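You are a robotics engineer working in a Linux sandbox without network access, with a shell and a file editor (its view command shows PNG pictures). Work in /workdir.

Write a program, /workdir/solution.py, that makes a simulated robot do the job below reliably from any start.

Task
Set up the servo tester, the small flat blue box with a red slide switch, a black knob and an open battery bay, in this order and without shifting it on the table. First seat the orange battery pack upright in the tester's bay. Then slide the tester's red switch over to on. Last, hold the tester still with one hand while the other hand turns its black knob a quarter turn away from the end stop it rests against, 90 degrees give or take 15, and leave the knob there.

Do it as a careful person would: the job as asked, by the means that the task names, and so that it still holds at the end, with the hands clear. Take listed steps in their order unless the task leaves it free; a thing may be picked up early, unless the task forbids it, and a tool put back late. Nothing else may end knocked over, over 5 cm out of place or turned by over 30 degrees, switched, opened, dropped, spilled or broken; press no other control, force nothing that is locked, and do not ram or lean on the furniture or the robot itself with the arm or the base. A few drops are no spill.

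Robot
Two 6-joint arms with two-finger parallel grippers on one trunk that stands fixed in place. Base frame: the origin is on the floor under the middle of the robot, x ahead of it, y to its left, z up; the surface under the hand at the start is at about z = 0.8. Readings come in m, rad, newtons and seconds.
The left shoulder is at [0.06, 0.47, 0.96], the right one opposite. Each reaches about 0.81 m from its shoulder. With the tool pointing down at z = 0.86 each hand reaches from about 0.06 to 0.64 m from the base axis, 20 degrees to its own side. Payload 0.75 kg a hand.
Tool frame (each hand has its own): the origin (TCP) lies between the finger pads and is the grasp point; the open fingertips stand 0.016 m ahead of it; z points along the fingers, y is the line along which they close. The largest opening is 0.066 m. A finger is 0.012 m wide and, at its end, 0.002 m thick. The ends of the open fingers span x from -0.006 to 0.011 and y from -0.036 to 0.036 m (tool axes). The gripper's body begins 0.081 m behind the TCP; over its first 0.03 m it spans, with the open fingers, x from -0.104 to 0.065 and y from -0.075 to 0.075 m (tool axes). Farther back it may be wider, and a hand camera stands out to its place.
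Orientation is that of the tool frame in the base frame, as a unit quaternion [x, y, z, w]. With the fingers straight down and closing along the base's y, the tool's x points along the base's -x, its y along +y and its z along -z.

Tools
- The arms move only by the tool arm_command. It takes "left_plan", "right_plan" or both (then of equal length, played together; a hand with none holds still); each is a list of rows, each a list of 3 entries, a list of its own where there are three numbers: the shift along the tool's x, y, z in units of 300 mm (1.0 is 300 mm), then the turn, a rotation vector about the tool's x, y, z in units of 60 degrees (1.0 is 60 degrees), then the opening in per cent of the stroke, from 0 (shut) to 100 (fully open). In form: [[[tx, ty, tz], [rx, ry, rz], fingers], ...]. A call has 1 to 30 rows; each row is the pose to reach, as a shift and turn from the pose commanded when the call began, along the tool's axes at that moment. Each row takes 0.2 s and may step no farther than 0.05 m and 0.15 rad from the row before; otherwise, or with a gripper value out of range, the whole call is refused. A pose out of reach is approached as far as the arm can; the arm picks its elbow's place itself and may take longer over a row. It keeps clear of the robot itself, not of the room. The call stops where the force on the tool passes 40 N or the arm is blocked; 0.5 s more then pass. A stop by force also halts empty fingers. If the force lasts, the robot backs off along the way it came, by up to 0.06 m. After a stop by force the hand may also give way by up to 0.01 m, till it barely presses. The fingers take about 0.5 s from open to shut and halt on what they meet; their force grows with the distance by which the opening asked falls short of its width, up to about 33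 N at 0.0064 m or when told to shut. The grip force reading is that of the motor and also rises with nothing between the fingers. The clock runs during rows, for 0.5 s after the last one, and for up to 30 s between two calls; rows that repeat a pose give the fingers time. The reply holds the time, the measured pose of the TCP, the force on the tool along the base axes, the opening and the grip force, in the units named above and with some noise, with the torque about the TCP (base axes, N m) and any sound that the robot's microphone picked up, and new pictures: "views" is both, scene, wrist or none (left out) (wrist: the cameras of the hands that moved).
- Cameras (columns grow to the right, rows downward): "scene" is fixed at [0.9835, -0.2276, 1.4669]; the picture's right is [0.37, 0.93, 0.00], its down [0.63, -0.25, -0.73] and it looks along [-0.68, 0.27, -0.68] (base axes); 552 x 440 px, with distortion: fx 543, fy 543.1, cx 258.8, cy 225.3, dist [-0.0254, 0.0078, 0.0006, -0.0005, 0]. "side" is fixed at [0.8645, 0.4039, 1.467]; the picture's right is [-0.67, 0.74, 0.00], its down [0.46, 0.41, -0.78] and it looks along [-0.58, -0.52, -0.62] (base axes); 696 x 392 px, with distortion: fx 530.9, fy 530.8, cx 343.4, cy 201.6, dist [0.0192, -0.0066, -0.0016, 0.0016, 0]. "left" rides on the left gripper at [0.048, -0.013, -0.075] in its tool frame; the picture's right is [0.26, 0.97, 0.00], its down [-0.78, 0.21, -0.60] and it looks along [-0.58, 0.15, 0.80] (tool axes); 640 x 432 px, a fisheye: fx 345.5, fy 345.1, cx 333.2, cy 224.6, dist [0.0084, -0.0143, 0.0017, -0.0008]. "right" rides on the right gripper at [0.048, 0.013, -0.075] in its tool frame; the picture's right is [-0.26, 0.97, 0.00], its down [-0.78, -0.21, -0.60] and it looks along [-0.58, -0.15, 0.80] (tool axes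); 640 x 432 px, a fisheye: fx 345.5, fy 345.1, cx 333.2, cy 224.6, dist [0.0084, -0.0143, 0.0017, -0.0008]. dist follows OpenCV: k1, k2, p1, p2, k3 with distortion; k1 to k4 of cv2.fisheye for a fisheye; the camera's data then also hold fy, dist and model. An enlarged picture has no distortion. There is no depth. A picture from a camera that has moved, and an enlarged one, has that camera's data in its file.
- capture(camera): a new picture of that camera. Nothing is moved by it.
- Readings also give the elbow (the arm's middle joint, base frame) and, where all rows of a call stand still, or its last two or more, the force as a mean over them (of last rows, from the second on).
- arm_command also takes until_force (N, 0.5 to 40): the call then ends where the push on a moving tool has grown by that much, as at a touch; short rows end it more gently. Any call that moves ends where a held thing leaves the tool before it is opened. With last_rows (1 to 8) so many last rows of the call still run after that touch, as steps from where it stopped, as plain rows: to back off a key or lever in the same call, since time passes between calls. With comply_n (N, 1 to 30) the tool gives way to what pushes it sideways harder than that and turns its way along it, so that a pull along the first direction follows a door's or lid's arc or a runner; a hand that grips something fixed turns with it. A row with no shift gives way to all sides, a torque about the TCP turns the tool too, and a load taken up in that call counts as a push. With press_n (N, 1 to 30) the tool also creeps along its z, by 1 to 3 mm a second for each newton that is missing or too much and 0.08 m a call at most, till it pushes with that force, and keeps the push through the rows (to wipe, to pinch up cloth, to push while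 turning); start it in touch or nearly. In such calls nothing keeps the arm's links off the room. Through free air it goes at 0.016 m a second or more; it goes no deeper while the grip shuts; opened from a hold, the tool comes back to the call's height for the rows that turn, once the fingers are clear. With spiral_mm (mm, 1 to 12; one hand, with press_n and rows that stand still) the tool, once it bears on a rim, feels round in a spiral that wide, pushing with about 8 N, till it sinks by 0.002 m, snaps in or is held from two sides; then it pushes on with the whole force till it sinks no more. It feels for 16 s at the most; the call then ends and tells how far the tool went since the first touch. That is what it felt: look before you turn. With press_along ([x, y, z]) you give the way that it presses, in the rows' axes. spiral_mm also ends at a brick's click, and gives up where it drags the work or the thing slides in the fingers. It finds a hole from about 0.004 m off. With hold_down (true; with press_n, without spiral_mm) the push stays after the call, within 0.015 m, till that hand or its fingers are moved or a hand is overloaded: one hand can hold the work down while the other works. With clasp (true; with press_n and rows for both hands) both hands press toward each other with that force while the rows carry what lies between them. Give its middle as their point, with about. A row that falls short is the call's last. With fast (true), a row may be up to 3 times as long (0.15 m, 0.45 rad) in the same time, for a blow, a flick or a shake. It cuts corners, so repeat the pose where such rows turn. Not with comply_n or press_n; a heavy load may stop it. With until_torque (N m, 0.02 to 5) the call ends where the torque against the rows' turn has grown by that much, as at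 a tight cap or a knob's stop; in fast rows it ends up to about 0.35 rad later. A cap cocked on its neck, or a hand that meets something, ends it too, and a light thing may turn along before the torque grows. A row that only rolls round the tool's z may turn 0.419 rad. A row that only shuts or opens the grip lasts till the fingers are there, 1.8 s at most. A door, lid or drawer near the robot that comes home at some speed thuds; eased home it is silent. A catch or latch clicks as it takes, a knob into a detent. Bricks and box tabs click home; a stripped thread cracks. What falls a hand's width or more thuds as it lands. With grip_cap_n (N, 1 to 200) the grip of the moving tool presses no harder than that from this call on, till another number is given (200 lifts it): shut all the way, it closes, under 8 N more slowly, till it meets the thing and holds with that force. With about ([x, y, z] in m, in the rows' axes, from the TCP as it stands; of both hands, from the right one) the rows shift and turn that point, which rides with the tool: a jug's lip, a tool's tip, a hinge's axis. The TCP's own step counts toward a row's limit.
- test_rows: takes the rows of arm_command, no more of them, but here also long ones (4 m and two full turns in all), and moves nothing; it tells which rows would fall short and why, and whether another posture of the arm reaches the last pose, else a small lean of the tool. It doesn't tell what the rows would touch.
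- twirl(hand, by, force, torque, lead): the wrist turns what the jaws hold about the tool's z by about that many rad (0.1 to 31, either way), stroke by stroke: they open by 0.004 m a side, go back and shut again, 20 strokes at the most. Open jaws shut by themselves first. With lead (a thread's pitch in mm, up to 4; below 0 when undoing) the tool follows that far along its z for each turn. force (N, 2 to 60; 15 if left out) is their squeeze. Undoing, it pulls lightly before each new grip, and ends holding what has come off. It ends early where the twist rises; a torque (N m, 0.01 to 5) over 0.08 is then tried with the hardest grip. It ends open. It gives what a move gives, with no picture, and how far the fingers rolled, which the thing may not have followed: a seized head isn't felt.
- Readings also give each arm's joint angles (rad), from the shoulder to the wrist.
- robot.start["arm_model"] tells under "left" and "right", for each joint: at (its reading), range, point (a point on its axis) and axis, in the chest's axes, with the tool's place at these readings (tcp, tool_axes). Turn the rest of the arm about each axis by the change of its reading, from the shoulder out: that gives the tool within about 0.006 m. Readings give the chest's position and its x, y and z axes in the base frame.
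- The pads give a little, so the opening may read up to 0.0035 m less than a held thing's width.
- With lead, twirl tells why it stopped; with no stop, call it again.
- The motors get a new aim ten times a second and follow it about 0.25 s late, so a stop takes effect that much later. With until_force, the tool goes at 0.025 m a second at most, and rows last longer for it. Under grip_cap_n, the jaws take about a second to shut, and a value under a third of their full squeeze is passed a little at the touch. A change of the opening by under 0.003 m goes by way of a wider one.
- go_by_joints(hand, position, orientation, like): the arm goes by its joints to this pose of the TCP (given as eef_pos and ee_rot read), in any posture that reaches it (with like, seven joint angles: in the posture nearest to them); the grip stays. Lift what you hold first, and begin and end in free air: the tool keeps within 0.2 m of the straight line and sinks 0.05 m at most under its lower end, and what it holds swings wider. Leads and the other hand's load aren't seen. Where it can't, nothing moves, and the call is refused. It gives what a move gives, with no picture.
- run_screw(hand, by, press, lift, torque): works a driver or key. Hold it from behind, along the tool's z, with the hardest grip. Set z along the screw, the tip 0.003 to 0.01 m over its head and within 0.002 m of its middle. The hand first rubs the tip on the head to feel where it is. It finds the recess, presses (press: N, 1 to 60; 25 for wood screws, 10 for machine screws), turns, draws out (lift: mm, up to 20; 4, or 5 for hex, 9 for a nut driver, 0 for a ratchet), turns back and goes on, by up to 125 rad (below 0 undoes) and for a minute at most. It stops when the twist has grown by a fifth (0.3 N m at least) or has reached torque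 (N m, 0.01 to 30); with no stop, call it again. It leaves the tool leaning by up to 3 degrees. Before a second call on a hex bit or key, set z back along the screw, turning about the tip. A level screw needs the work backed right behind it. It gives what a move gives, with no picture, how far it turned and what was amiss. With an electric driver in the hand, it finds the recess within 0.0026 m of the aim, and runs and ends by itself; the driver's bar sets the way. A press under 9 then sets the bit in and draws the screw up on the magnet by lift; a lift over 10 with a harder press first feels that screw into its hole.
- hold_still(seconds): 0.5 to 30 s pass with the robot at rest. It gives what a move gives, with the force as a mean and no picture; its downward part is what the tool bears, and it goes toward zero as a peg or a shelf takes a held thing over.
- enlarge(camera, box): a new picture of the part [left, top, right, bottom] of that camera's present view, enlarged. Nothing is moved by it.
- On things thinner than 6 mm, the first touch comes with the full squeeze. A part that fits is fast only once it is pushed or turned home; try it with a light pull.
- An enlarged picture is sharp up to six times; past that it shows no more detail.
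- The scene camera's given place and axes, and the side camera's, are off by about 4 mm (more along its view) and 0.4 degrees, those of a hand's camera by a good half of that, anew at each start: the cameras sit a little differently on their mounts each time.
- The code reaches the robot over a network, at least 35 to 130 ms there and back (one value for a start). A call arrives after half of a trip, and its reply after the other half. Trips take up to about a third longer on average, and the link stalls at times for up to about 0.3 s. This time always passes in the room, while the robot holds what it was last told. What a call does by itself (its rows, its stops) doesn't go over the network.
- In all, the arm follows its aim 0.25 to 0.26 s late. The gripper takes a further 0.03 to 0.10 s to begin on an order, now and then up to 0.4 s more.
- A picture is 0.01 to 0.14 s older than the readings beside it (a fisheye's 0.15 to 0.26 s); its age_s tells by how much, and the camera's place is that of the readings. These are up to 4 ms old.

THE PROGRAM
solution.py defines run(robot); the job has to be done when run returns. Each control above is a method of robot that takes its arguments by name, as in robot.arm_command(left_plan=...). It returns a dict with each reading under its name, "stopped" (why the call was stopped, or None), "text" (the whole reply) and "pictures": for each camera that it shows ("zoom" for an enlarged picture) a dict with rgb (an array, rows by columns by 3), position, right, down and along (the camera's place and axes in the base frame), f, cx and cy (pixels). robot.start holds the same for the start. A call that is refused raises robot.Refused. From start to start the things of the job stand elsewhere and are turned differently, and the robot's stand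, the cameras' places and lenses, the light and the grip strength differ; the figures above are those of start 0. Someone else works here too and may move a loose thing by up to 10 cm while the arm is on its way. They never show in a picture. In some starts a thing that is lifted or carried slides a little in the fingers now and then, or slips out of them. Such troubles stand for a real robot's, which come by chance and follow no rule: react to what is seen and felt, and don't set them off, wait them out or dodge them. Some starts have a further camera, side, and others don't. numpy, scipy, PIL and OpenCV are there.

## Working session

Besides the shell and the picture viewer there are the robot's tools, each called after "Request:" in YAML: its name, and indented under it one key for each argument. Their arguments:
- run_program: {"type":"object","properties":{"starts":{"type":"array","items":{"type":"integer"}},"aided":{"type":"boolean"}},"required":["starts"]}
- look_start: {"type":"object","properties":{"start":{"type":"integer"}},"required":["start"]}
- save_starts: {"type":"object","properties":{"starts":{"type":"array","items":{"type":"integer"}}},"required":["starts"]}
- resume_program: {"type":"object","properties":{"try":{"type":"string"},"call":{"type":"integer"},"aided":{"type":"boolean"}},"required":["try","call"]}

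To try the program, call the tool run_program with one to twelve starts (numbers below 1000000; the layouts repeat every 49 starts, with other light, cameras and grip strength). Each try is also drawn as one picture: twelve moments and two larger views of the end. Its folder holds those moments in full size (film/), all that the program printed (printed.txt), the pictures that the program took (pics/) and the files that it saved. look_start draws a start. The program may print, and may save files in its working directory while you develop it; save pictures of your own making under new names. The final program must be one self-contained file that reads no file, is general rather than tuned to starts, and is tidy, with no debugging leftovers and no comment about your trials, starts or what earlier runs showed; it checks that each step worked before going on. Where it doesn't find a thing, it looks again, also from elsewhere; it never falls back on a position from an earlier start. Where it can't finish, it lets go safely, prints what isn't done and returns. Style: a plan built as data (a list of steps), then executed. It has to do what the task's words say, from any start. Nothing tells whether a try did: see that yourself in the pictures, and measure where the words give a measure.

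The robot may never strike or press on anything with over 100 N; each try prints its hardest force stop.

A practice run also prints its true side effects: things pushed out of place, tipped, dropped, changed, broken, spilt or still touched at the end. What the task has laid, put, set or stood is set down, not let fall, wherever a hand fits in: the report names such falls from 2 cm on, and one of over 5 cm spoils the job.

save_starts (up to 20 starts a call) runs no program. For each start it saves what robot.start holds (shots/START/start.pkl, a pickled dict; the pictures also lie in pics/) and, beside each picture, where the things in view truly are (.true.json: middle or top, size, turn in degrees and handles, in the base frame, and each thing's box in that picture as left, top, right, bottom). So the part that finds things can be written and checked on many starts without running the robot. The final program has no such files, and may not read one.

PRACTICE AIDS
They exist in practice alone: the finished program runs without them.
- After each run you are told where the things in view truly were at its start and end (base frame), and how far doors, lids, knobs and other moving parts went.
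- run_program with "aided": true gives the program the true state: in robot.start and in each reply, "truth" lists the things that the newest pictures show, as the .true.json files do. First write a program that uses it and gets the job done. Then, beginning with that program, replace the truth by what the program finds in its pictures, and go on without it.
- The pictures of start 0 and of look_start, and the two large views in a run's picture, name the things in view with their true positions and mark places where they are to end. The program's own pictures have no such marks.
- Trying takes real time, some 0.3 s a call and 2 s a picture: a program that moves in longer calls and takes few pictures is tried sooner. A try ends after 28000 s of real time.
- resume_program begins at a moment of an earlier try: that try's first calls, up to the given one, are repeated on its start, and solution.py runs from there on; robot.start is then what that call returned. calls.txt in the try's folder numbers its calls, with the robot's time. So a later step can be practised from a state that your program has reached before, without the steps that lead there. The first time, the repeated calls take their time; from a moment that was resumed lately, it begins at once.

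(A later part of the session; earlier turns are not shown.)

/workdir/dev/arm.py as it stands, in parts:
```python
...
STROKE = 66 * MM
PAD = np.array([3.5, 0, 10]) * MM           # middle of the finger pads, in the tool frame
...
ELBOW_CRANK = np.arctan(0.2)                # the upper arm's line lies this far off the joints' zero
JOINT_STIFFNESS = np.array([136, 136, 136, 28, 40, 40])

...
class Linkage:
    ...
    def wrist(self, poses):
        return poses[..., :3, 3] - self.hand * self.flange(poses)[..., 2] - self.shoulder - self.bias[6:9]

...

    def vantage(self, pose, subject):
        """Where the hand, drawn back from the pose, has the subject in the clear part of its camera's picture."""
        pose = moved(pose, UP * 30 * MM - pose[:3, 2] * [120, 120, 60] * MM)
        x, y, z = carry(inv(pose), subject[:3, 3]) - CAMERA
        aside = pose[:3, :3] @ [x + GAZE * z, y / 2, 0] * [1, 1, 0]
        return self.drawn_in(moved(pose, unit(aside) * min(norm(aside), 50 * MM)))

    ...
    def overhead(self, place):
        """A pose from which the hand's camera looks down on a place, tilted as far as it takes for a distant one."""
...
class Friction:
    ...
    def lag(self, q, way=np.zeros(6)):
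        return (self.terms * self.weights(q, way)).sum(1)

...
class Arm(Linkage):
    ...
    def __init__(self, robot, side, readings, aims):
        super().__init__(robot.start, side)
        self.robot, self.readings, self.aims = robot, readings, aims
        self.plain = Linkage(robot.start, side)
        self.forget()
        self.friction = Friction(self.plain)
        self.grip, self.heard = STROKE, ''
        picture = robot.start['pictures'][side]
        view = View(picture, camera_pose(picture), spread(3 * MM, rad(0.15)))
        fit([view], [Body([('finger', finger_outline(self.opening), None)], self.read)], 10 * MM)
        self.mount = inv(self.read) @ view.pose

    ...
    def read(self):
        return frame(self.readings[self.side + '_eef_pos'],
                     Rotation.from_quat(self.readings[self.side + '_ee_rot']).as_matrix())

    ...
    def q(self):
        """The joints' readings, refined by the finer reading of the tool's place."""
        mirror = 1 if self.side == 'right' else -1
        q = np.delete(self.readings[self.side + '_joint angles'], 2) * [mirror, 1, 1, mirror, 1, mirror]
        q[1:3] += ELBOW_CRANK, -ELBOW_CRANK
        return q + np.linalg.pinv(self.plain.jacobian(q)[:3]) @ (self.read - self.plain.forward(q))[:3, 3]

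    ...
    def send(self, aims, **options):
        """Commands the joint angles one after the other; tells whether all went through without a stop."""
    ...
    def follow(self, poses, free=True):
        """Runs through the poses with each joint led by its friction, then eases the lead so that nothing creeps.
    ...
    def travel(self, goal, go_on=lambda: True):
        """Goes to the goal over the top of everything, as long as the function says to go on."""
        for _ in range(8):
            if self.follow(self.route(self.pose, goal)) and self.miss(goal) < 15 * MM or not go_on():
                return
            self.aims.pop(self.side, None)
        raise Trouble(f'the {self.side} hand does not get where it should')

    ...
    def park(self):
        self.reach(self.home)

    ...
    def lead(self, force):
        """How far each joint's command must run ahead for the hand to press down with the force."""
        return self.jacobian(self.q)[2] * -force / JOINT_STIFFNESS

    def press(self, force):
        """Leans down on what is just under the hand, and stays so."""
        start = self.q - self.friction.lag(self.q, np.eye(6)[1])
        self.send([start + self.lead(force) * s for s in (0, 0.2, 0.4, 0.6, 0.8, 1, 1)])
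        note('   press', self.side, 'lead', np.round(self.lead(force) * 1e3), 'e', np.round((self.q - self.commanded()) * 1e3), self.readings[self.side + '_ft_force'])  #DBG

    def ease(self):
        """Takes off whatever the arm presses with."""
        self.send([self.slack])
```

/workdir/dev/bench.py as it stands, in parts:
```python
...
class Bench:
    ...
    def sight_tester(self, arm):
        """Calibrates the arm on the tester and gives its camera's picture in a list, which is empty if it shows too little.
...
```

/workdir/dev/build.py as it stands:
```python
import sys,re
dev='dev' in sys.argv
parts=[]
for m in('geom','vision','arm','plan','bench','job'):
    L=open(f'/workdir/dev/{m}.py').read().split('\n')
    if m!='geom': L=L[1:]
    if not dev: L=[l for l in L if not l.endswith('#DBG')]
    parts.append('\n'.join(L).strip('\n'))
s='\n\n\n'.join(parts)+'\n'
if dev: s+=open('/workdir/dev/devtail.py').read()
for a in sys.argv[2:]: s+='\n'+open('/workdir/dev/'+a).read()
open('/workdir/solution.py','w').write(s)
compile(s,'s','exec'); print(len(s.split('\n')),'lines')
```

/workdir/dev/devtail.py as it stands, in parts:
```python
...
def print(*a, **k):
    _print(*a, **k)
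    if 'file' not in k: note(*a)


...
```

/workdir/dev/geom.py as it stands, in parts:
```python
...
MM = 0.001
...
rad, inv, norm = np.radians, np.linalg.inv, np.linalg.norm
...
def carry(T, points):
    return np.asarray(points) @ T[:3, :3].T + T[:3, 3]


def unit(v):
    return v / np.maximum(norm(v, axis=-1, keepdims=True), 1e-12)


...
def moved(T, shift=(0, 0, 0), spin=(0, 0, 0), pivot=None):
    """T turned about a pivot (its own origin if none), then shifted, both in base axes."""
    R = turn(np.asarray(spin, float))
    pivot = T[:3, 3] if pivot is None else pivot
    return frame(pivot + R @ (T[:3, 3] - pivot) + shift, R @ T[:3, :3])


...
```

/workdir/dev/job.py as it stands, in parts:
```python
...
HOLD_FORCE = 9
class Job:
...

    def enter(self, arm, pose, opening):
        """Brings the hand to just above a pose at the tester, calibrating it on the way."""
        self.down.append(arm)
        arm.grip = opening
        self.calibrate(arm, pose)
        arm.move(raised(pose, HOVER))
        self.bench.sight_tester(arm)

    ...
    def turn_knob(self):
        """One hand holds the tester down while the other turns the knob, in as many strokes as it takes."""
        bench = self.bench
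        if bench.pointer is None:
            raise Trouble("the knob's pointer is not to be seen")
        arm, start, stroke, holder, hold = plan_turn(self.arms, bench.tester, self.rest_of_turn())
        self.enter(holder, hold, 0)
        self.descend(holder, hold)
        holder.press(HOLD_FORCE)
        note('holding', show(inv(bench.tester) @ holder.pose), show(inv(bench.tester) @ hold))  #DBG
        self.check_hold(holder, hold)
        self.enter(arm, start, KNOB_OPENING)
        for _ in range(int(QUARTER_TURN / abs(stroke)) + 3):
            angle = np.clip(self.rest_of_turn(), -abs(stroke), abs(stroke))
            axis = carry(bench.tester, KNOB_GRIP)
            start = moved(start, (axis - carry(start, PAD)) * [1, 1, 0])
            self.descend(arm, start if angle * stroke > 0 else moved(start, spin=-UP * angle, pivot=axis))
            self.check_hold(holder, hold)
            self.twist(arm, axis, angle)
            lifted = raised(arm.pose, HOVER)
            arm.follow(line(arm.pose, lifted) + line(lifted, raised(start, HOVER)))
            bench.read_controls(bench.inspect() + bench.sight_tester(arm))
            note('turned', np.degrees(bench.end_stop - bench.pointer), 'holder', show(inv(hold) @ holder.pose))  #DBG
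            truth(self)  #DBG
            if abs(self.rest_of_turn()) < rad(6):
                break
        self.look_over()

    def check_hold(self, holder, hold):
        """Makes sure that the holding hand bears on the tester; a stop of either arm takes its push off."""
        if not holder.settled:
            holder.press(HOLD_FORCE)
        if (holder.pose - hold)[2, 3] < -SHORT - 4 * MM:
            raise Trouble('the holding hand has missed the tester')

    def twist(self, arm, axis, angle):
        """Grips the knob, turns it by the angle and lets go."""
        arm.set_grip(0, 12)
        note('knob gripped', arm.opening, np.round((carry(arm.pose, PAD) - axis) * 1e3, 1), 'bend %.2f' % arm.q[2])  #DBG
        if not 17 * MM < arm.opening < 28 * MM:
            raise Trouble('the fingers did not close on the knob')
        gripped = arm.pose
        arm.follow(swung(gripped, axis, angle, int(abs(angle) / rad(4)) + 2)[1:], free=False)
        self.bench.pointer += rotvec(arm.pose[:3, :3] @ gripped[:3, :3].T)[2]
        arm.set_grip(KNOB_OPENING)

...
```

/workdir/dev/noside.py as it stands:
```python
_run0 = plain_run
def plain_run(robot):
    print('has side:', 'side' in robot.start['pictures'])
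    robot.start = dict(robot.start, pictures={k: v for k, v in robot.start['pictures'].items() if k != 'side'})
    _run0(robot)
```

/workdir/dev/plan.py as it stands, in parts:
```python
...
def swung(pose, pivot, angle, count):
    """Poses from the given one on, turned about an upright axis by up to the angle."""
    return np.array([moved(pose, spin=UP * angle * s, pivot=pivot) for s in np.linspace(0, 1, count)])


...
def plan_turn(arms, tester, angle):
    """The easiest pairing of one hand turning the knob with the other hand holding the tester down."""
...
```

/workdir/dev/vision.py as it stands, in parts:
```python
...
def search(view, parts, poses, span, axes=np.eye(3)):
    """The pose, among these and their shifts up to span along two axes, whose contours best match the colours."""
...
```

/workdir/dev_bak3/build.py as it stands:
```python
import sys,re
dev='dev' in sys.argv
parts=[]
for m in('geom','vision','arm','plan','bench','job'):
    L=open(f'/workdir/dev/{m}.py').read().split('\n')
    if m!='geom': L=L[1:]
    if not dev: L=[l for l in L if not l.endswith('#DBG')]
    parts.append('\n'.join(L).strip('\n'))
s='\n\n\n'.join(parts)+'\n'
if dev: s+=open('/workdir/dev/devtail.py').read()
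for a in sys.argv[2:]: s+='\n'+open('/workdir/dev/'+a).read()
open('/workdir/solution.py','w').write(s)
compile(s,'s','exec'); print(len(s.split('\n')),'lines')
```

```bash
cd /workdir/runs; sed -n '/== turn/,$p' 030_start888888/notes.txt | cut -c1-210 | sed 's/terms.*//'
```

```text
== turn the knob a quarter turn while holding the tester
turn cost 10.0 r tilt22 bank 16 bend0.57 lift1.17 -15 hold l tilt54 bank-31 bend0.64 lift1.26 [57. 36. 25.]
   117.5 l n22 way -++--+ miss [-1  1 -4  3  3 -1] mm [-0.4 -1.3  0.9] 
sight left ['0.66', '0.66'] [130 176] [-2.7 -4.  -4.8  2.7 -2.8 -1.8] surprise 4 sd [1.5 0.7 1. ] pack [0.0 0.0 0.0 | 0.0 0.0 -0.0]
   121.2 l n11 way -+-++- miss [  0   1  -9  10   3 -10] mm [ 1.5 -0.4  2.5] 
sight left ['0.64', '0.64'] [130 183] [ 0.  -1.1 -0.1  0.   0.   0.2] surprise 1 sd [0.5 0.3 0.4] pack [0.0 0.0 0.0 | 0.0 0.0 -0.0]
   123.7 l n 5 way +++--+ miss [  0  -8  14 -13  -4  19] mm [-1.1  0.8  0.6] 
   126.0 l n 5 way 0+---+ miss [ 0 -3  5 -3  0  5] mm [-0.7  0.1  0.1] 
   press left lead [-0. 48. 28. 19. 18. -0.] e [  0. -40. -19. -19. -13.  -4.] [5.3, -3.8, 18.1]
holding [65.6 45.2 34.6 | 110.4 111.6 -79.2] [65.7 43.4 36.7 | 110.2 110.9 -79.3]
   132.9 r n18 way ++++-- miss [ 1 -3 10  0 -5 -1] mm [-1.9 -0.2 -1.8] 
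sight right ['0.77', '0.77'] [210 254] [-0.5  0.3  0.5 -0.1  0.3  0. ] surprise 1 sd [0.5 0.5 0.4] pack [0.0 0.0 0.0 | 0.0 0.0 -0.0]
   136.6 r n11 way ++--++ miss [  1   9 -17  -4  14   7] mm [ 0.2  0.1 -0.8] 
sight right ['0.57', '0.57'] [113 179] [ 1.6  0.3  0.1  0.1 -0.   0. ] surprise 4 sd [0.3 0.3 0.2] pack [0.0 0.0 0.0 | 0.0 0.0 -0.0]
   TEXT ['stopped in row 4 (right hand): the force on the tool passed its limit at 40 N (the readings are from after the stop); the commanded pose is now the measured one']
   !! right stopped in row 4 (right hand): the force on the tool passed its limit at 40 N (the readings are from after the stop); the commanded pose is now the measured one []
   138.2 r n 5 way 0-++-- miss [  0   3 -34  -5  30  10] mm [1.8 0.4 8.5] 
   141.4 r n 5 way 0-++-- miss [  0 -11   8   4 -13  -3] mm [1.1 1.5 5.1] 
   143.4 r n 4 way 0+--++ miss [ 0 -8  5 -2  1 -3] mm [-0.2 -0.6  3. ] 
   145.7 r n 5 way 0+++-- miss [ 1  0  5  0 -4  2] mm [-0.6  0.  -1.6] 
   press left lead [-0. 47. 28. 20. 18. -0.] e [ -1. -39. -22. -19. -13.  -3.] [11.6, -9.4, 18.5]
knob gripped 0.0239 [ 0.1 -1.   3.3] bend 0.59
   TEXT ['stopped in row 4 (right hand): the force on the tool passed its limit at 40 N (the readings are from after the stop); the commanded pose is now the measured one']
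   !! right stopped in row 4 (right hand): the force on the tool passed its limit at 40 N (the readings are from after the stop); the commanded pose is now the measured one []
   151.6 r n 5 way +-+--+ miss [ -25   19  -38   93   40 -278] mm [0.3 0.3 0.4] 
   157.1 r n 9 way -+-++- miss [ 2  0  8  3  0 -2] mm [-2.3  0.3 -2.7] 
inspect [[49, 67]] [-0.2 0.3 -0.0 | -0.0 0.0 0.7]
sight right ['0.52', '0.52'] [102 176] [-0.1  0.1 -0.2 -0.  -0.   0. ] surprise 0 sd [0.2 0.3 0.2] pack [0.0 0.0 0.0 | -0.0 -0.0 0.0]
controls 11.7 [159.1]
turned 1.0193615228701929 holder [2.8 -0.4 0.0 | 0.6 0.5 -0.6]
   TRUTH ry pack ([0.526, -0.165, 0.858], 65.0, 0);  switch 0.012;  tester ([0.563, -0.138, 0.822], 66.0, 0); er knob -68.6
   160.0 r n 5 way 0++0-- miss [1 2 0 2 0 0] mm [-0.8  0.9 -1.1] 
   162.2 r n 5 way -++0-- miss [ 1  4 -2  0  1  3] mm [-0.4  0.3 -1.8] 
   press left lead [-0. 47. 28. 20. 17. -0.] e [ -2. -39. -22. -22. -13.   3.] [10.2, -8.1, 19.6]
knob gripped 0.024 [-0.3 -1.2  3.3] bend 0.59
   TEXT ['stopped in row 4 (right hand): the force on the tool passed its limit at 40 N (the readings are from after the stop); the commanded pose is now the measured one']
   !! right stopped in row 4 (right hand): the force on the tool passed its limit at 40 N (the readings are from after the stop); the commanded pose is now the measured one []
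   167.9 r n 5 way +-+--+ miss [ -26   18  -43   97   52 -278] mm [-0.3 -0.2  2.2] 
   173.3 r n10 way -+-++- miss [ -1   7 -14   3  10  -3] mm [0.7 0.2 0.2] 
inspect [[47, 66]] [-0.4 -0.2 -0.0 | 0.0 -0.0 -0.1]
sight right ['0.54', '0.54'] [107 178] [-0.1 -0.   0.1  0.  -0.  -0. ] surprise 0 sd [0.2 0.3 0.2] pack [0.0 0.0 0.0 | -0.0 -0.0 -0.0]
controls 11.8 [157.2]
turned 2.838951997252769 holder [3.7 -2.2 0.6 | 1.2 0.5 -1.0]
   TRUTH ry pack ([0.526, -0.165, 0.858], 70.0, 0);  switch 0.012;  tester ([0.563, -0.139, 0.822], 66.0, 0); er knob -65.7
   176.4 r n 6 way 0++0-- miss [  1  -5  12  -3 -11   2] mm [-0.2 -0.4 -0.8] 
   178.6 r n 5 way 0+0+-- miss [ 1  2  1 -1  3 -3] mm [-1.2  0.1 -1.6] 
   180.5 r n 3 way ---0-+ miss [ 1 -2 -3 -5 -2 -5] mm [1.1 0.5 2.4] 
   182.3 r n 3 way -+++++ miss [ 1  2 -1 -1  3  1] mm [-0.8  0.  -1.4] 
   press left lead [-0. 47. 28. 21. 16. -0.] e [  0. -41. -18. -26. -12.   2.] [12.1, -10.9, 17.2]
knob gripped 0.0234 [ 1.  -1.3  5.7] bend 0.58
   TEXT ['stopped in row 3 (right hand): the force on the tool passed its limit at 40 N (the readings are from after the stop); the commanded pose is now the measured one']
   !! right stopped in row 3 (right hand): the force on the tool passed its limit at 40 N (the readings are from after the stop); the commanded pose is now the measured one []
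   188.3 r n 5 way +-+--+ miss [ -28   29  -57  104   57 -303] mm [ 0.7  0.4 -0. ] 
   193.6 r n10 way -+++-- miss [ 0  4  2 -3 -3  5] mm [-0.  -0.4 -3.2] 
inspect [[45, 64]] [-0.0 0.0 0.0 | 0.0 0.0 0.6]
sight right ['0.52', '0.52'] [ 99 170] [ 0.3 -0.3 -0.1  0.  -0.  -0. ] surprise 1 sd [0.3 0.3 0.2] pack [-0.0 0.0 0.0 | 0.0 0.0 -0.0]
controls 11.6 []
turned 4.157896217968982 holder [4.3 -2.3 0.2 | 1.7 0.5 -1.7]
   TRUTH ry pack ([0.526, -0.166, 0.858], 71.0, 0);  switch 0.012;  tester ([0.563, -0.139, 0.822], 67.0, 0); er knob -64.3
   196.6 r n 5 way 0+++-- miss [ -1  -3  12   0 -11  -1] mm [-0.1 -1.  -2.2] 
   198.6 r n 4 way ++0+-- miss [-1 -4 10  1 -1 -4] mm [-1.3 -1.2 -0.8] 
   200.4 r n 3 way ++--0+ miss [-1  4 -1  1  1 -4] mm [ 0.  -0.4 -1.8] 
   press left lead [-0. 47. 28. 21. 15. -0.] e [ -1. -40. -20. -31. -15.   8.] [16.8, -14.0, 18.0]
knob gripped 0.0242 [ 0.1 -1.4  2. ] bend 0.60
   207.3 r n 5 way +-+--+ miss [ 0  0  0  2  1 -2] mm [-0.2  0.1  0.1] 
   212.0 r n12 way -+-++- miss [ 0  3 -5  0  2 -2] mm [ 0.5  0.3 -0.2] 
inspect [[47, 65]] [0.2 0.2 0.0 | -0.0 -0.0 0.2]
sight right ['0.56', '0.56'] [108 174] [-0.4 -0.1 -0.1  0.   0.1 -0. ] surprise 1 sd [0.2 0.3 0.2] pack [-0.0 0.0 0.0 | 0.0 -0.0 -0.0]
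controls 12.0 [139.6]
turned 20.525445842078746 holder [5.6 -2.9 0.5 | 1.9 0.6 -2.2]
   TRUTH ry pack ([0.526, -0.165, 0.858], 71.0, 0);  switch 0.012;  tester ([0.563, -0.138, 0.822], 67.0, 0); er knob -49.7
   214.8 r n 5 way 0++0-- miss [ 0  5 -4 -2  6  2] mm [-0.4 -0.8 -2.1] 
   216.8 r n 4 way 0+++-- miss [-2  0  1 -4  0  3] mm [ 0.6 -1.6 -0.6] 
   218.7 r n 3 way +0-+0- miss [ 2 -1  2 -1 -4  5] mm [-0.2  1.3  0.5] 
   220.5 r n 3 way -+-0+- miss [ 0 -1  6  3  0  3] mm [-1.4 -0.3 -1.7] 
   222.4 r n 3 way 00--0- miss [ -1   0 -13   1   9   1] mm [1.2 0.6 4.2] 
knob gripped 0.0218 [ 2.6 -1.3  9. ] bend 0.58
   TEXT ['stopped in row 4 (right hand): the force on the tool passed its limit at 40 N (the readings are from after the stop); the commanded pose is now the measured one']
   !! right stopped in row 4 (right hand): the force on the tool passed its limit at 40 N (the readings are from after the stop); the commanded pose is now the measured one []
   225.5 r n 5 way +-+--+ miss [ -28   17  -40  105   48 -270] mm [-0.2 -0.1  2.3] 
   231.2 r n11 way 0+-++- miss [ 0 -1 -7  1  8 -1] mm [-0.1  0.3  2.9] 
inspect [[45, 70]] [2.3 -1.0 -0.0 | 0.0 0.0 1.9]
sight right ['0.54', '0.54'] [106 175] [ 0.3  0.3  0.3 -0.  -0.1  0.1] surprise 1 sd [0.3 0.3 0.2] pack [0.0 0.0 0.0 | -0.0 -0.0 -0.0]
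controls 11.7 [143.3]
turned 16.78094443092734 holder [5.8 -3.3 -0.2 | 2.1 0.4 -2.2]
   TRUTH ry pack ([0.529, -0.165, 0.858], 72.0, 0);  switch 0.012;  tester ([0.564, -0.137, 0.822], 69.0, 0); er knob -52.9
   234.0 r n 5 way +++0-+ miss [-2 -3  8 -2  1 -3] mm [-0.7 -2.  -1. ] 
   235.9 r n 3 way ++-+-+ miss [ 1  4 -3  0 -2  1] mm [ 0.2  0.8 -1.2] 
   238.1 r n 5 way 0+++-- miss [ 1  3 -7  3  6  3] mm [-0.4  1.1  0.5] 
   240.0 r n 3 way 0-+--- miss [ 1  1  0 -2 -4  3] mm [ 0.4  0.3 -0.4] 
   press left lead [-0. 47. 28. 22. 14.  0.] e [ -1. -44. -10. -43. -14.  21.] [13.0, -9.9, 18.5]
knob gripped 0.0241 [ 1.1 -1.2  3.4] bend 0.58
   246.8 r n 5 way +-+--+ miss [ 0  1 -1  2 -1 -8] mm [0.1 0.3 0. ] 
   251.7 r n12 way -+-++- miss [ 0 -6  9  3 -7 -3] mm [-0.2 -0.   0.9] 
inspect [[46, 71]] [0.2 -0.4 0.0 | 0.0 -0.0 0.3]
sight right ['0.52', '0.52'] [ 98 167] [-0.2  0.2 -0.2  0.   0.  -0.1] surprise 1 sd [0.3 0.3 0.2] pack [0.0 -0.0 0.0 | 0.0 -0.0 -0.0]
controls 11.7 [128.2]
turned 31.888258046513688 holder [8.6 -4.2 -0.5 | 2.4 0.6 -2.5]
   TRUTH ry pack ([0.53, -0.165, 0.858], 73.0, 0);  switch 0.012;  tester ([0.565, -0.137, 0.822], 69.0, 0); er knob -38.9
   254.6 r n 5 way 0++0-- miss [ 1 -3 -9 -5  7  4] mm [1.1 0.3 4.6] 
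   256.6 r n 4 way 0+++-- miss [ 0  1  5  1 -2 -8] mm [-0.8 -0.1 -2. ] 
   258.7 r n 4 way 0+++-+ miss [ 0  0  2 -3  0  4] mm [-0.4 -0.5 -0.9] 
knob gripped 0.0239 [ 1.4 -1.4  3.9] bend 0.57
   262.6 r n 5 way +-+--+ miss [ 1 -1  3 -4 -7 -5] mm [ 0.6  0.1 -0.1] 
   267.7 r n13 way -+-++- miss [ 0 -1  5  1 -6  3] mm [-0.1  0.2 -1. ] 
inspect [[46, 71]] [0.0 -1.0 0.0 | 0.0 -0.0 0.2]
sight right ['0.53', '0.53'] [100 168] [ 0.2 -0.2  0.2 -0.   0.   0. ] surprise 0 sd [0.2 0.3 0.2] pack [0.0 0.0 0.0 | -0.0 -0.0 0.0]
controls 11.7 [113.6]
turned 46.45144970049886 holder [11.0 -4.1 -0.2 | 2.3 1.0 -2.4]
   TRUTH ry pack ([0.531, -0.165, 0.858], 73.0, 0);  switch 0.012;  tester ([0.566, -0.137, 0.822], 69.0, 0); er knob -24.3
   270.6 r n 5 way 0+++-- miss [ 1 -1 -2  1  5 -6] mm [-0.8  0.5  0.8] 
   272.8 r n 5 way 0+++-0 miss [ 0  1  3 -1 -3 -5] mm [-0.3 -0.1 -1.8] 
knob gripped 0.0243 [-0.5 -1.7  2.1] bend 0.56
   TEXT ['stopped in row 3 (right hand): the force on the tool passed its limit at 40 N (the readings are from after the stop); the commanded pose is now the measured one']
   !! right stopped in row 3 (right hand): the force on the tool passed its limit at 40 N (the readings are from after the stop); the commanded pose is now the measured one []
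   275.5 r n 5 way +-+--+ miss [ -29   21  -43  102   47 -304] mm [ 0.7 -0.9  0.6] 
   280.7 r n 9 way -+-++- miss [  1 -12  14  -2  -7  -1] mm [-0.7 -0.   3.1] 
inspect [[49, 74]] [-1.0 -0.7 0.0 | 0.0 -0.0 -0.6]
sight right ['0.55', '0.55'] [106 173] [ 0.3 -0.2 -0.5  0.  -0.  -0. ] surprise 1 sd [0.3 0.3 0.2] pack [-0.0 0.0 0.0 | -0.0 -0.0 -0.0]
controls 11.5 [114.9]
turned 45.17398143183661 holder [11.4 -4.5 -0.3 | 2.5 0.9 -2.2]
   TRUTH ry pack ([0.531, -0.166, 0.858], 72.0, 0);  switch 0.012;  tester ([0.566, -0.138, 0.822], 69.0, 0); er knob -24.0
   283.8 r n 5 way -+++-- miss [  0   6 -14  -2  10   2] mm [0.6 0.3 0.5] 
   286.2 r n 6 way 0+++-- miss [ 0  1  3  1 -3 -5] mm [-0.  -0.2 -1.5] 
   press left lead [-0. 47. 28. 22. 13. -0.] e [ -1. -42. -14. -21.  -9.   6.] [13.1, -10.5, 16.4]
While trying to turn the knob a quarter turn while holding the tester: the holding hand has missed the tester.
   TRUTH ry pack ([0.531, -0.166, 0.858], 72.0, 0);  switch 0.012;  tester ([0.566, -0.138, 0.822], 69.0, 0); er knob -24.0
== recover
   294.9 r n17 way --++-- miss [ 4  1 -7 -2 -1  7] mm [0.8 2.4 2.2] 
   299.8 r n18 way --+-+- miss [ 5  6 -4 -1  0  4] mm [ 0.8  1.8 -0.4] 
   305.4 l n16 way +-+-++ miss [  1  -1 -11  12   0 -10] mm [ 2.5 -1.   4.1] 
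   311.4 l n22 way +-+++- miss [  5   0   0 -17   3  15] mm [-1.2 -1.5 -0. ] 
tester in scene 0.74 [575.9 -136.3 800.0 | 0.0 0.0 68.5]
inspect [[272, 335]] [-0.0 0.0 0.0 | 0.0 -0.0 -0.0]
seated? [[33, 50]] [-1.0 0.5 1.1 | -1.0 -0.7 2.4]
controls 11.9 [114.6]
   TRUTH ry pack ([0.531, -0.166, 0.858], 72.0, 0);  switch 0.012;  tester ([0.566, -0.139, 0.822], 69.0, 0); er knob -24.0
== turn the knob a quarter turn while holding the tester
While trying to turn the knob a quarter turn while holding the tester: the two hands cannot both reach the tester.
   TRUTH ry pack ([0.531, -0.166, 0.858], 72.0, 0);  switch 0.012;  tester ([0.566, -0.139, 0.822], 69.0, 0); er knob -24.0
== recover
tester in scene 0.74 [576.3 -136.3 800.0 | 0.0 0.0 68.5]
inspect [[272, 335]] [-0.0 0.0 0.0 | 0.0 -0.0 0.0]
seated? [[35, 50]] [-1.4 0.7 0.9 | -0.9 0.0 2.3]
controls 11.9 [114.5]
   TRUTH ry pack ([0.531, -0.166, 0.858], 72.0, 0);  switch 0.012;  tester ([0.566, -0.139, 0.822], 69.0, 0); er knob -24.0
== turn the knob a quarter turn while holding the tester
While trying to turn the knob a quarter turn while holding the tester: the two hands cannot both reach the tester.
   TRUTH ry pack ([0.531, -0.166, 0.858], 72.0, 0);  switch 0.012;  tester ([0.566, -0.139, 0.822], 69.0, 0); er knob -24.0
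== recover
tester in scene 0.74 [576.5 -136.2 800.0 | 0.0 0.0 68.5]
inspect [[273, 335]] [-0.1 -0.0 -0.0 | -0.0 -0.0 0.0]
seated? [[31, 50]] [-0.8 0.5 1.4 | -1.1 -1.0 2.7]
controls 11.8 [114.1]
   TRUTH ry pack ([0.531, -0.166, 0.858], 72.0, 0);  switch 0.012;  tester ([0.566, -0.139, 0.822], 69.0, 0); er knob -24.0
== turn the knob a quarter turn while holding the tester
While trying to turn the knob a quarter turn while holding the tester: the two hands cannot both reach the tester.
   TRUTH ry pack ([0.531, -0.166, 0.858], 72.0, 0);  switch 0.012;  tester ([0.566, -0.139, 0.822], 69.0, 0); er knob -24.0
Not done: turn the knob a quarter turn while holding the tester.
calls 186 pictures 56 clock 311.4
```

View /workdir/runs/030_start888888/film.png

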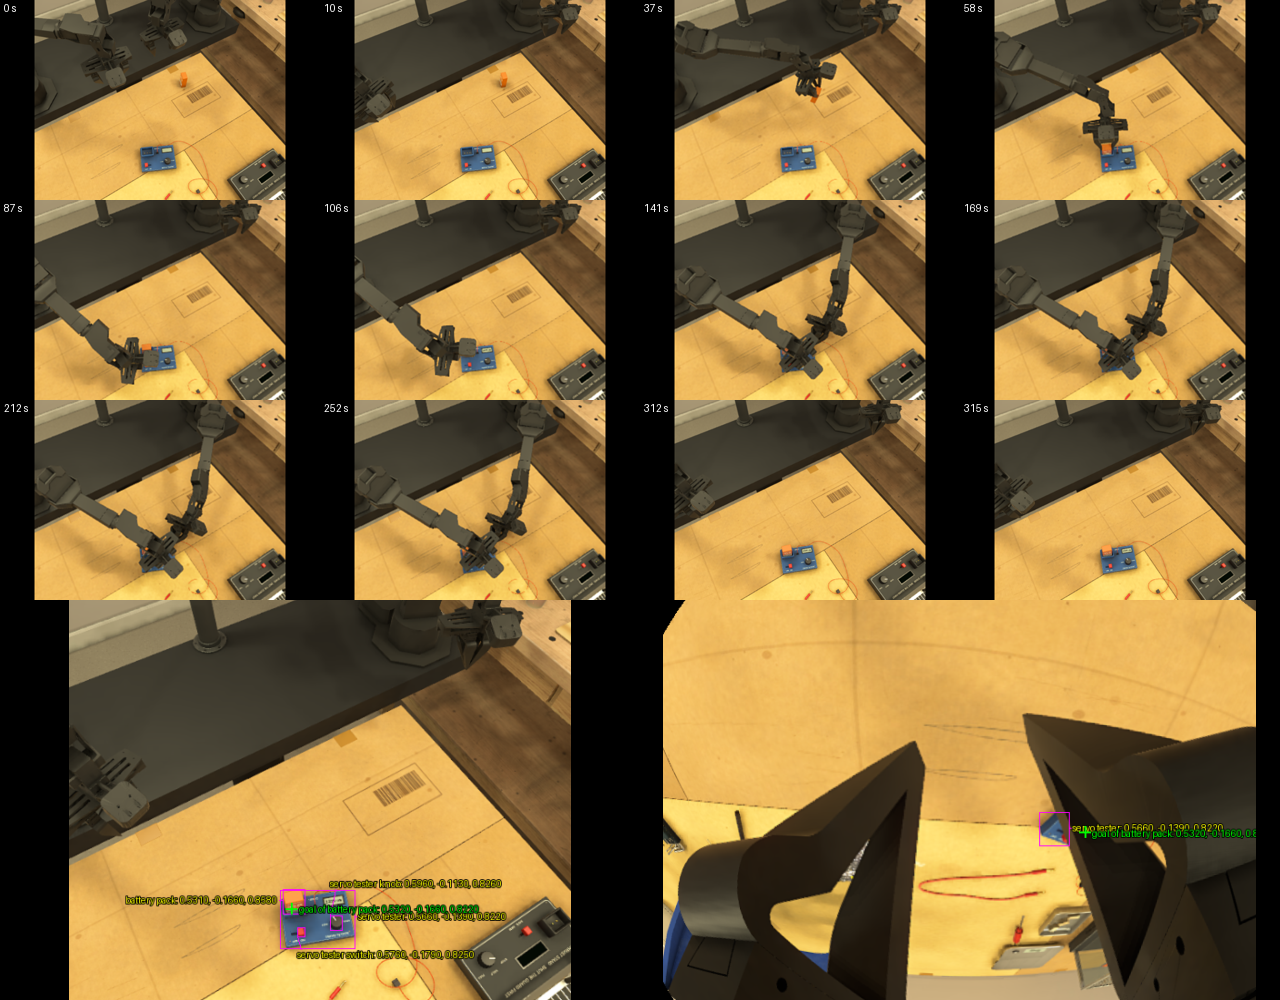

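```bash
cd /workdir/runs; python3 - <<'E'
import glob,re,collections
R=[]
for d in sorted(glob.glob('0[12][0-9]_*')+glob.glob('03*')):
    try: L=open(d+'/notes.txt').read().split('\n')
    except Exception: continue
    for i,l in enumerate(L):
        m=re.match(r'knob gripped.*bend ([\d.]+)',l)
        if m:
            stop='TEXT' in L[i+1] and 'stopped' in L[i+1]
            nxt=[x for x in L[i+1:i+5] if ' way ' in x]
            R.append((float(m.group(1)),stop,re.search(r'way (\S+)',nxt[0]).group(1)[1:3] if nxt else '',d))
c=collections.defaultdict(lambda:[0,0])
for b,s,w,d in R:
    k=(min(round(b/0.03)*0.03,0.81),w); c[k][0]+=1; c[k][1]+=s
for k in sorted(c): print('%.2f %s'%k,c[k])
print([(b,d) for b,s,w,d in R if s])
E
grep -H "^turn cost" 02[5-9]*/notes.txt 030*/notes.txt | awk '$3>4.5' | sed 's/.notes.txt:turn//' | cut -c1-130
```

```text
0.57 -+ [11, 4]
0.60 -+ [24, 3]
0.63 +- [5, 0]
0.63 -+ [9, 0]
0.66 +- [9, 0]
0.66 -+ [1, 0]
0.69 +- [7, 0]
0.69 -+ [6, 0]
0.72 +- [5, 0]
0.72 -+ [1, 0]
0.75 +- [6, 0]
0.78 +- [9, 0]
0.81 +- [11, 0]
0.81 -+ [4, 0]
0.81 +- [46, 0]
0.81 -+ [15, 0]
[(0.6, '021_start77'), (0.58, '026_start2037'), (0.59, '030_start888888'), (0.59, '030_start888888'), (0.58, '030_start888888'), (0.58, '030_start888888'), (0.56, '030_start888888')]
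026_start2009 cost 5.9 r tilt56 bank  0 bend0.61 lift1.29 -22 hold l tilt54 bank-53 bend0.65 lift1.26 [44. 38. 23.]
026_start2019 cost 5.4 r tilt40 bank  0 bend0.80 lift1.12 -30 hold l tilt48 bank 47 bend0.87 lift1.08 [-58.  34.  49.]
026_start2020 cost 4.6 r tilt16 bank 16 bend0.83 lift1.03 -45 hold l tilt54 bank-31 bend0.77 lift1.21 [ 55. -37.  25.]
026_start2022 cost 4.6 r tilt 9 bank  8 bend0.68 lift1.10 -45 hold l tilt54 bank-31 bend0.64 lift1.27 [ 55. -38.  25.]
026_start2037 cost 9.5 r tilt22 bank 16 bend0.58 lift1.17 -15 hold l tilt54 bank-31 bend0.65 lift1.26 [57. 36. 25.]
027_start3000 cost 4.8 r tilt16 bank 16 bend0.85 lift1.02 -45 hold l tilt60 bank 34 bend0.69 lift1.28 [ 57. -36.  25.]
027_start3002 cost 4.7 r tilt 9 bank  8 bend0.68 lift1.10 -45 hold l tilt54 bank-31 bend0.64 lift1.27 [ 55. -38.  25.]
027_start3006 cost 4.6 r tilt11 bank  8 bend0.73 lift1.08 -90 hold l tilt60 bank 59 bend0.71 lift1.22 [-59.  34.  50.]
029_start2009 cost 5.9 r tilt56 bank  0 bend0.61 lift1.29 -22 hold l tilt54 bank-53 bend0.65 lift1.26 [44. 38. 23.]
029_start2019 cost 5.3 r tilt36 bank  0 bend0.64 lift1.19 -45 hold l tilt48 bank-47 bend0.92 lift1.05 [-56.  37.  49.]
029_start2020 cost 4.6 r tilt16 bank 16 bend0.83 lift1.03 -45 hold l tilt54 bank-31 bend0.77 lift1.21 [ 55. -37.  25.]
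029_start2022 cost 4.6 r tilt 9 bank  8 bend0.69 lift1.10 -45 hold l tilt54 bank-31 bend0.66 lift1.26 [ 55. -38.  25.]
029_start2037 cost 9.6 r tilt22 bank 16 bend0.58 lift1.17 -15 hold l tilt54 bank-31 bend0.65 lift1.26 [57. 36. 25.]
029_start3000 cost 4.7 r tilt16 bank 16 bend0.85 lift1.02 -45 hold l tilt60 bank 34 bend0.71 lift1.27 [ 57. -36.  25.]
030_start10007 cost 4.7 r tilt16 bank 16 bend0.82 lift1.03 -45 hold l tilt54 bank-31 bend0.77 lift1.20 [ 55. -37.  25.]
030_start777777 cost 6.2 r tilt52 bank  8 bend0.59 lift1.28 -22 hold l tilt54 bank-53 bend0.65 lift1.27 [44. 38. 23.]
030_start888888 cost 10.0 r tilt22 bank 16 bend0.57 lift1.17 -15 hold l tilt54 bank-31 bend0.64 lift1.26 [57. 36. 25.]
```

```bash
cd /workdir; cp -r dev dev_bak4; cd dev; python3 - <<'E'
import re
def sub(f,a,b):
    s=open(f).read(); assert s.count(a)==1,(f,a,s.count(a)); open(f,'w').write(s.replace(a,b))
sub('arm.py','''    def vantage(self, pose, subject):''','''    def stretched(self, pose, reach):
        """The pose, leant about the finger pads just enough to keep the wrist so far from the shoulder."""
        pad = carry(pose, PAD)
        for _ in range(3):
            w = self.wrist(pose)
            lever = np.cross(self.shoulder + w - pad, unit(w))
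            pose = moved(pose, spin=lever * max(reach - norm(w), 0) / (lever @ lever), pivot=pad)
        return pose

    def vantage(self, pose, subject):''')
sub('arm.py','''        """Leans down on what is just under the hand, and stays so."""
        start = self.q - self.friction.lag(self.q, np.eye(6)[1])
        self.send([start + self.lead(force) * s for s in (0, 0.2, 0.4, 0.6, 0.8, 1, 1)])
''','''        """Leans down on what is just under the hand, and stays so."""
        start = self.q - self.friction.lag(self.q, np.eye(6)[1])
        self.pressing = [start + self.lead(force) * s for s in (0, 0.2, 0.4, 0.6, 0.8, 1, 1)]
        self.send(self.pressing)
''')
sub('arm.py','''    def ease(self):''','''    def keep_pressing(self):
        """Takes up the last press again if a stop of either arm has taken it off."""
        if not self.settled:
            self.send(self.pressing[2:])

    def ease(self):''')
sub('arm.py',"self.grip, self.heard = STROKE, ''","self.grip, self.heard, self.pressing = STROKE, '', []")
sub('arm.py',"JOINT_STIFFNESS =","STRAIGHTISH = 0.645                         # from a straighter elbow, the friction of bending it reads as a great force\nJOINT_STIFFNESS =")
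sub('job.py','''        """Makes sure that the holding hand bears on the tester; a stop of either arm takes its push off."""
        if not holder.settled:
            holder.press(HOLD_FORCE)
''','''        """Makes sure that the holding hand bears on the tester."""
        holder.keep_pressing()
''')
sub('job.py','''        arm.follow(swung(gripped, axis, angle, int(abs(angle) / rad(4)) + 2)[1:], free=False)
''','''        arc = swung(gripped, axis, angle, int(abs(angle) / rad(4)) + 2)[1:]
        if arm.q[2] < STRAIGHTISH:
            arc = [arm.stretched(pose, norm(arm.wrist(gripped)) + k * 0.15 * MM) for k, pose in enumerate(arc, 1)]
        arm.follow(arc, free=False)
''')
sub('job.py','''        arm, start, stroke, holder, hold = plan_turn(''','''        self.gauge_reach()
        arm, start, stroke, holder, hold = plan_turn(''')
sub('job.py','''    def enter(self, arm, pose, opening):''','''    def gauge_reach(self):
        """Has each hand that is not yet calibrated sight the tester from overhead, so that its reach is known."""
        for arm in self.arms:
            if not arm.bias.any():
                arm.travel(arm.overhead(self.bench.tester[:3, 3]))
                self.bench.sight_tester(arm)
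                arm.park()

    def enter(self, arm, pose, opening):''')
E
python3 build.py dev noside.py; python3 -c "
print([ (n,n%49) for n in (888888,888888+49,888888+98,777777+49,2037+49,77)])"
```

```text
1739 lines
[(888888, 28), (888937, 28), (888986, 28), (777826, 0), (2086, 28), (77, 28)]
```

Request:
run_program:
  starts: [888888,888937,77,777826]
  aided: true

```text
start 888888: the program ran to its end; ended at 194 s after 122 calls; force stops 0; side effects: none; picture: runs/031_start888888/film.png
truly, at the start (base frame, m): battery pack middle [0.325, 0.14, 0.836], turned 162.0 degrees; servo tester bay top [0.527, -0.164, 0.822], turned 65.0 degrees; servo tester switch middle [0.566, -0.19, 0.825], slid to 0.0 (shut 0.0, open 0.012); servo tester middle [0.563, -0.138, 0.822], turned 65.0 degrees; servo tester knob middle [0.593, -0.115, 0.826], turned to -70.0 degrees (shut -70.0, open 70.0)
truly, at the end (base frame, m): battery pack middle [0.531, -0.161, 0.858], turned 67.0 degrees; servo tester bay top [0.53, -0.162, 0.822], turned 67.0 degrees; servo tester switch middle [0.574, -0.176, 0.825], slid to 0.012 (shut 0.0, open 0.012); servo tester middle [0.565, -0.135, 0.822], turned 67.0 degrees; servo tester knob middle [0.594, -0.111, 0.826], turned to -70.0 degrees (shut -70.0, open 70.0); extension lead plug middle [0.548, -0.128, 0.825], turned 67.0 degrees
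truly, parts that move: servo tester switch slides from 0 (shut) to 12 (open) mm: 0 at the start, 0 to 12 on the way, 12 at the end; servo tester knob turns from -70 (shut) to 70 (open) degrees: -70 at the start, -70 to -70 on the way, -70 at the end; servo tester bay contact slides from 0 (shut) to 2 (open) mm: -0 at the start, -0 to 2.1 on the way, 2 at the end; throttle knob turns from -60 (shut) to 60 (open) degrees: -60 at the start, -60 to -60 on the way, -60 at the end; thrust stand arming switch slides from 0 (shut) to 12 (open) mm: 0 at the start, 0 to 0 on the way, 0 at the end; second folding propeller half turns from 0 (shut) to 85 (open) degrees: -0 at the start, -0 to -0 on the way, -0 at the end; port aileron turns from -18 (shut) to 18 (open) degrees: 0 at the start, 0 to 0 on the way, 0 at the end
has side: True
While trying to turn the knob a quarter turn while holding the tester: the two hands cannot both reach the tester.
While trying to turn the knob a quarter turn while holding the tester: the two hands cannot both reach the tester.
While trying to turn the knob a quarter turn while holding the tester: the two hands cannot both reach the tester.
While trying to turn the knob a quarter turn while holding the tester: the two hands cannot both reach the tester.
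Not done: turn the knob a quarter turn while holding the tester.
calls 122 pictures 63 clock 194.2

start 888937: the program ran to its end; ended at 262 s after 146 calls; force stops 2, the hardest at 40 N; side effects: none; picture: runs/031_start888937/film.png
truly, at the start (base frame, m): battery pack middle [0.325, 0.14, 0.836], turned 162.0 degrees; servo tester bay top [0.527, -0.164, 0.822], turned 65.0 degrees; servo tester switch middle [0.566, -0.19, 0.825], slid to 0.0 (shut 0.0, open 0.012); servo tester middle [0.563, -0.138, 0.822], turned 65.0 degrees; servo tester knob middle [0.593, -0.115, 0.826], turned to -70.0 degrees (shut -70.0, open 70.0); extension lead plug middle [0.547, -0.131, 0.825], turned 65.0 degrees; banana plug middle [0.694, -0.171, 0.803], turned 107.0 degrees; servo extension lead middle [0.669, -0.044, 0.806]
truly, at the end (base frame, m): battery pack middle [0.528, -0.164, 0.858], turned 67.0 degrees; servo tester bay top [0.53, -0.164, 0.822], turned 67.0 degrees; servo tester switch middle [0.574, -0.178, 0.825], slid to 0.012 (shut 0.0, open 0.012); servo tester middle [0.565, -0.137, 0.822], turned 67.0 degrees; servo tester knob middle [0.595, -0.113, 0.826], turned to 21.1 degrees (shut -70.0, open 70.0); extension lead plug middle [0.548, -0.131, 0.825], turned 67.0 degrees
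truly, parts that move: servo tester switch slides from 0 (shut) to 12 (open) mm: 0 at the start, 0 to 12 on the way, 12 at the end; servo tester knob turns from -70 (shut) to 70 (open) degrees: -70 at the start, -70 to 21.1 on the way, 21.1 at the end; servo tester bay contact slides from 0 (shut) to 2 (open) mm: -0 at the start, -0 to 2.1 on the way, 2 at the end; throttle knob turns from -60 (shut) to 60 (open) degrees: -60 at the start, -60 to -60 on the way, -60 at the end; thrust stand arming switch slides from 0 (shut) to 12 (open) mm: 0 at the start, 0 to 0 on the way, 0 at the end
has side: True
All steps are done.
calls 146 pictures 50 clock 261.8

start 77: the program ran to its end; ended at 287 s after 159 calls; force stops 6, the hardest at 40 N; side effects: none; picture: runs/031_start77/film.png
truly, at the start (base frame, m): battery pack middle [0.325, 0.14, 0.836], turned 162.0 degrees; servo tester bay top [0.527, -0.163, 0.822], turned 65.0 degrees; servo tester switch middle [0.566, -0.19, 0.825], slid to 0.0 (shut 0.0, open 0.012); servo tester middle [0.563, -0.138, 0.822], turned 65.0 degrees; servo tester knob middle [0.593, -0.115, 0.826], turned to -70.0 degrees (shut -70.0, open 70.0)
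truly, at the end (base frame, m): battery pack middle [0.535, -0.166, 0.858], turned 70.0 degrees; servo tester bay top [0.535, -0.164, 0.822], turned 71.0 degrees; servo tester switch middle [0.58, -0.176, 0.825], slid to 0.012 (shut 0.0, open 0.012); servo tester middle [0.569, -0.136, 0.822], turned 71.0 degrees; servo tester knob middle [0.597, -0.11, 0.826], turned to 20.5 degrees (shut -70.0, open 70.0); extension lead plug middle [0.552, -0.13, 0.825], turned 71.0 degrees
truly, parts that move: servo tester switch slides from 0 (shut) to 12 (open) mm: 0 at the start, 0 to 12 on the way, 12 at the end; servo tester knob turns from -70 (shut) to 70 (open) degrees: -70 at the start, -70 to 20.7 on the way, 20.5 at the end; servo tester bay contact slides from 0 (shut) to 2 (open) mm: -0 at the start, -0 to 2.1 on the way, 2 at the end; throttle knob turns from -60 (shut) to 60 (open) degrees: -60 at the start, -60 to -60 on the way, -60 at the end; thrust stand arming switch slides from 0 (shut) to 12 (open) mm: 0 at the start, 0 to 0 on the way, 0 at the end; second folding propeller half turns from 0 (shut) to 85 (open) degrees: -0 at the start, -0 to -0 on the way, -0 at the end
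has side: True
All steps are done.
calls 159 pictures 42 clock 286.5

start 777826: the program ran to its end; ended at 286 s after 139 calls; force stops 0; side effects: none; picture: runs/031_start777826/film.png
truly, at the start (base frame, m): battery pack middle [0.489, 0.146, 0.836], turned -95.0 degrees; servo tester bay top [0.548, -0.033, 0.822], turned 14.0 degrees; servo tester switch middle [0.551, -0.08, 0.825], slid to 0.0 (shut 0.0, open 0.012); servo tester middle [0.59, -0.045, 0.822], turned 14.0 degrees; servo tester knob middle [0.627, -0.054, 0.826], turned to -70.0 degrees (shut -70.0, open 70.0); extension lead plug middle [0.586, -0.028, 0.825], turned 14.0 degrees
truly, at the end (base frame, m): battery pack middle [0.546, -0.033, 0.858], turned -167.0 degrees; servo tester bay top [0.546, -0.033, 0.822], turned 13.0 degrees; servo tester switch middle [0.561, -0.076, 0.825], slid to 0.012 (shut 0.0, open 0.012); servo tester middle [0.588, -0.045, 0.822], turned 13.0 degrees; servo tester knob middle [0.625, -0.055, 0.826], turned to 15.7 degrees (shut -70.0, open 70.0)
truly, parts that move: servo tester switch slides from 0 (shut) to 12 (open) mm: 0 at the start, 0 to 12 on the way, 12 at the end; servo tester knob turns from -70 (shut) to 70 (open) degrees: -70 at the start, -70 to 15.7 on the way, 15.7 at the end; servo tester bay contact slides from 0 (shut) to 2 (open) mm: -0 at the start, -0 to 2.1 on the way, 2 at the end; throttle knob turns from -60 (shut) to 60 (open) degrees: -60 at the start, -60 to -60 on the way, -60 at the end; thrust stand arming switch slides from 0 (shut) to 12 (open) mm: 0 at the start, 0 to 0 on the way, 0 at the end
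has side: True
All steps are done.
calls 139 pictures 42 clock 285.7
```

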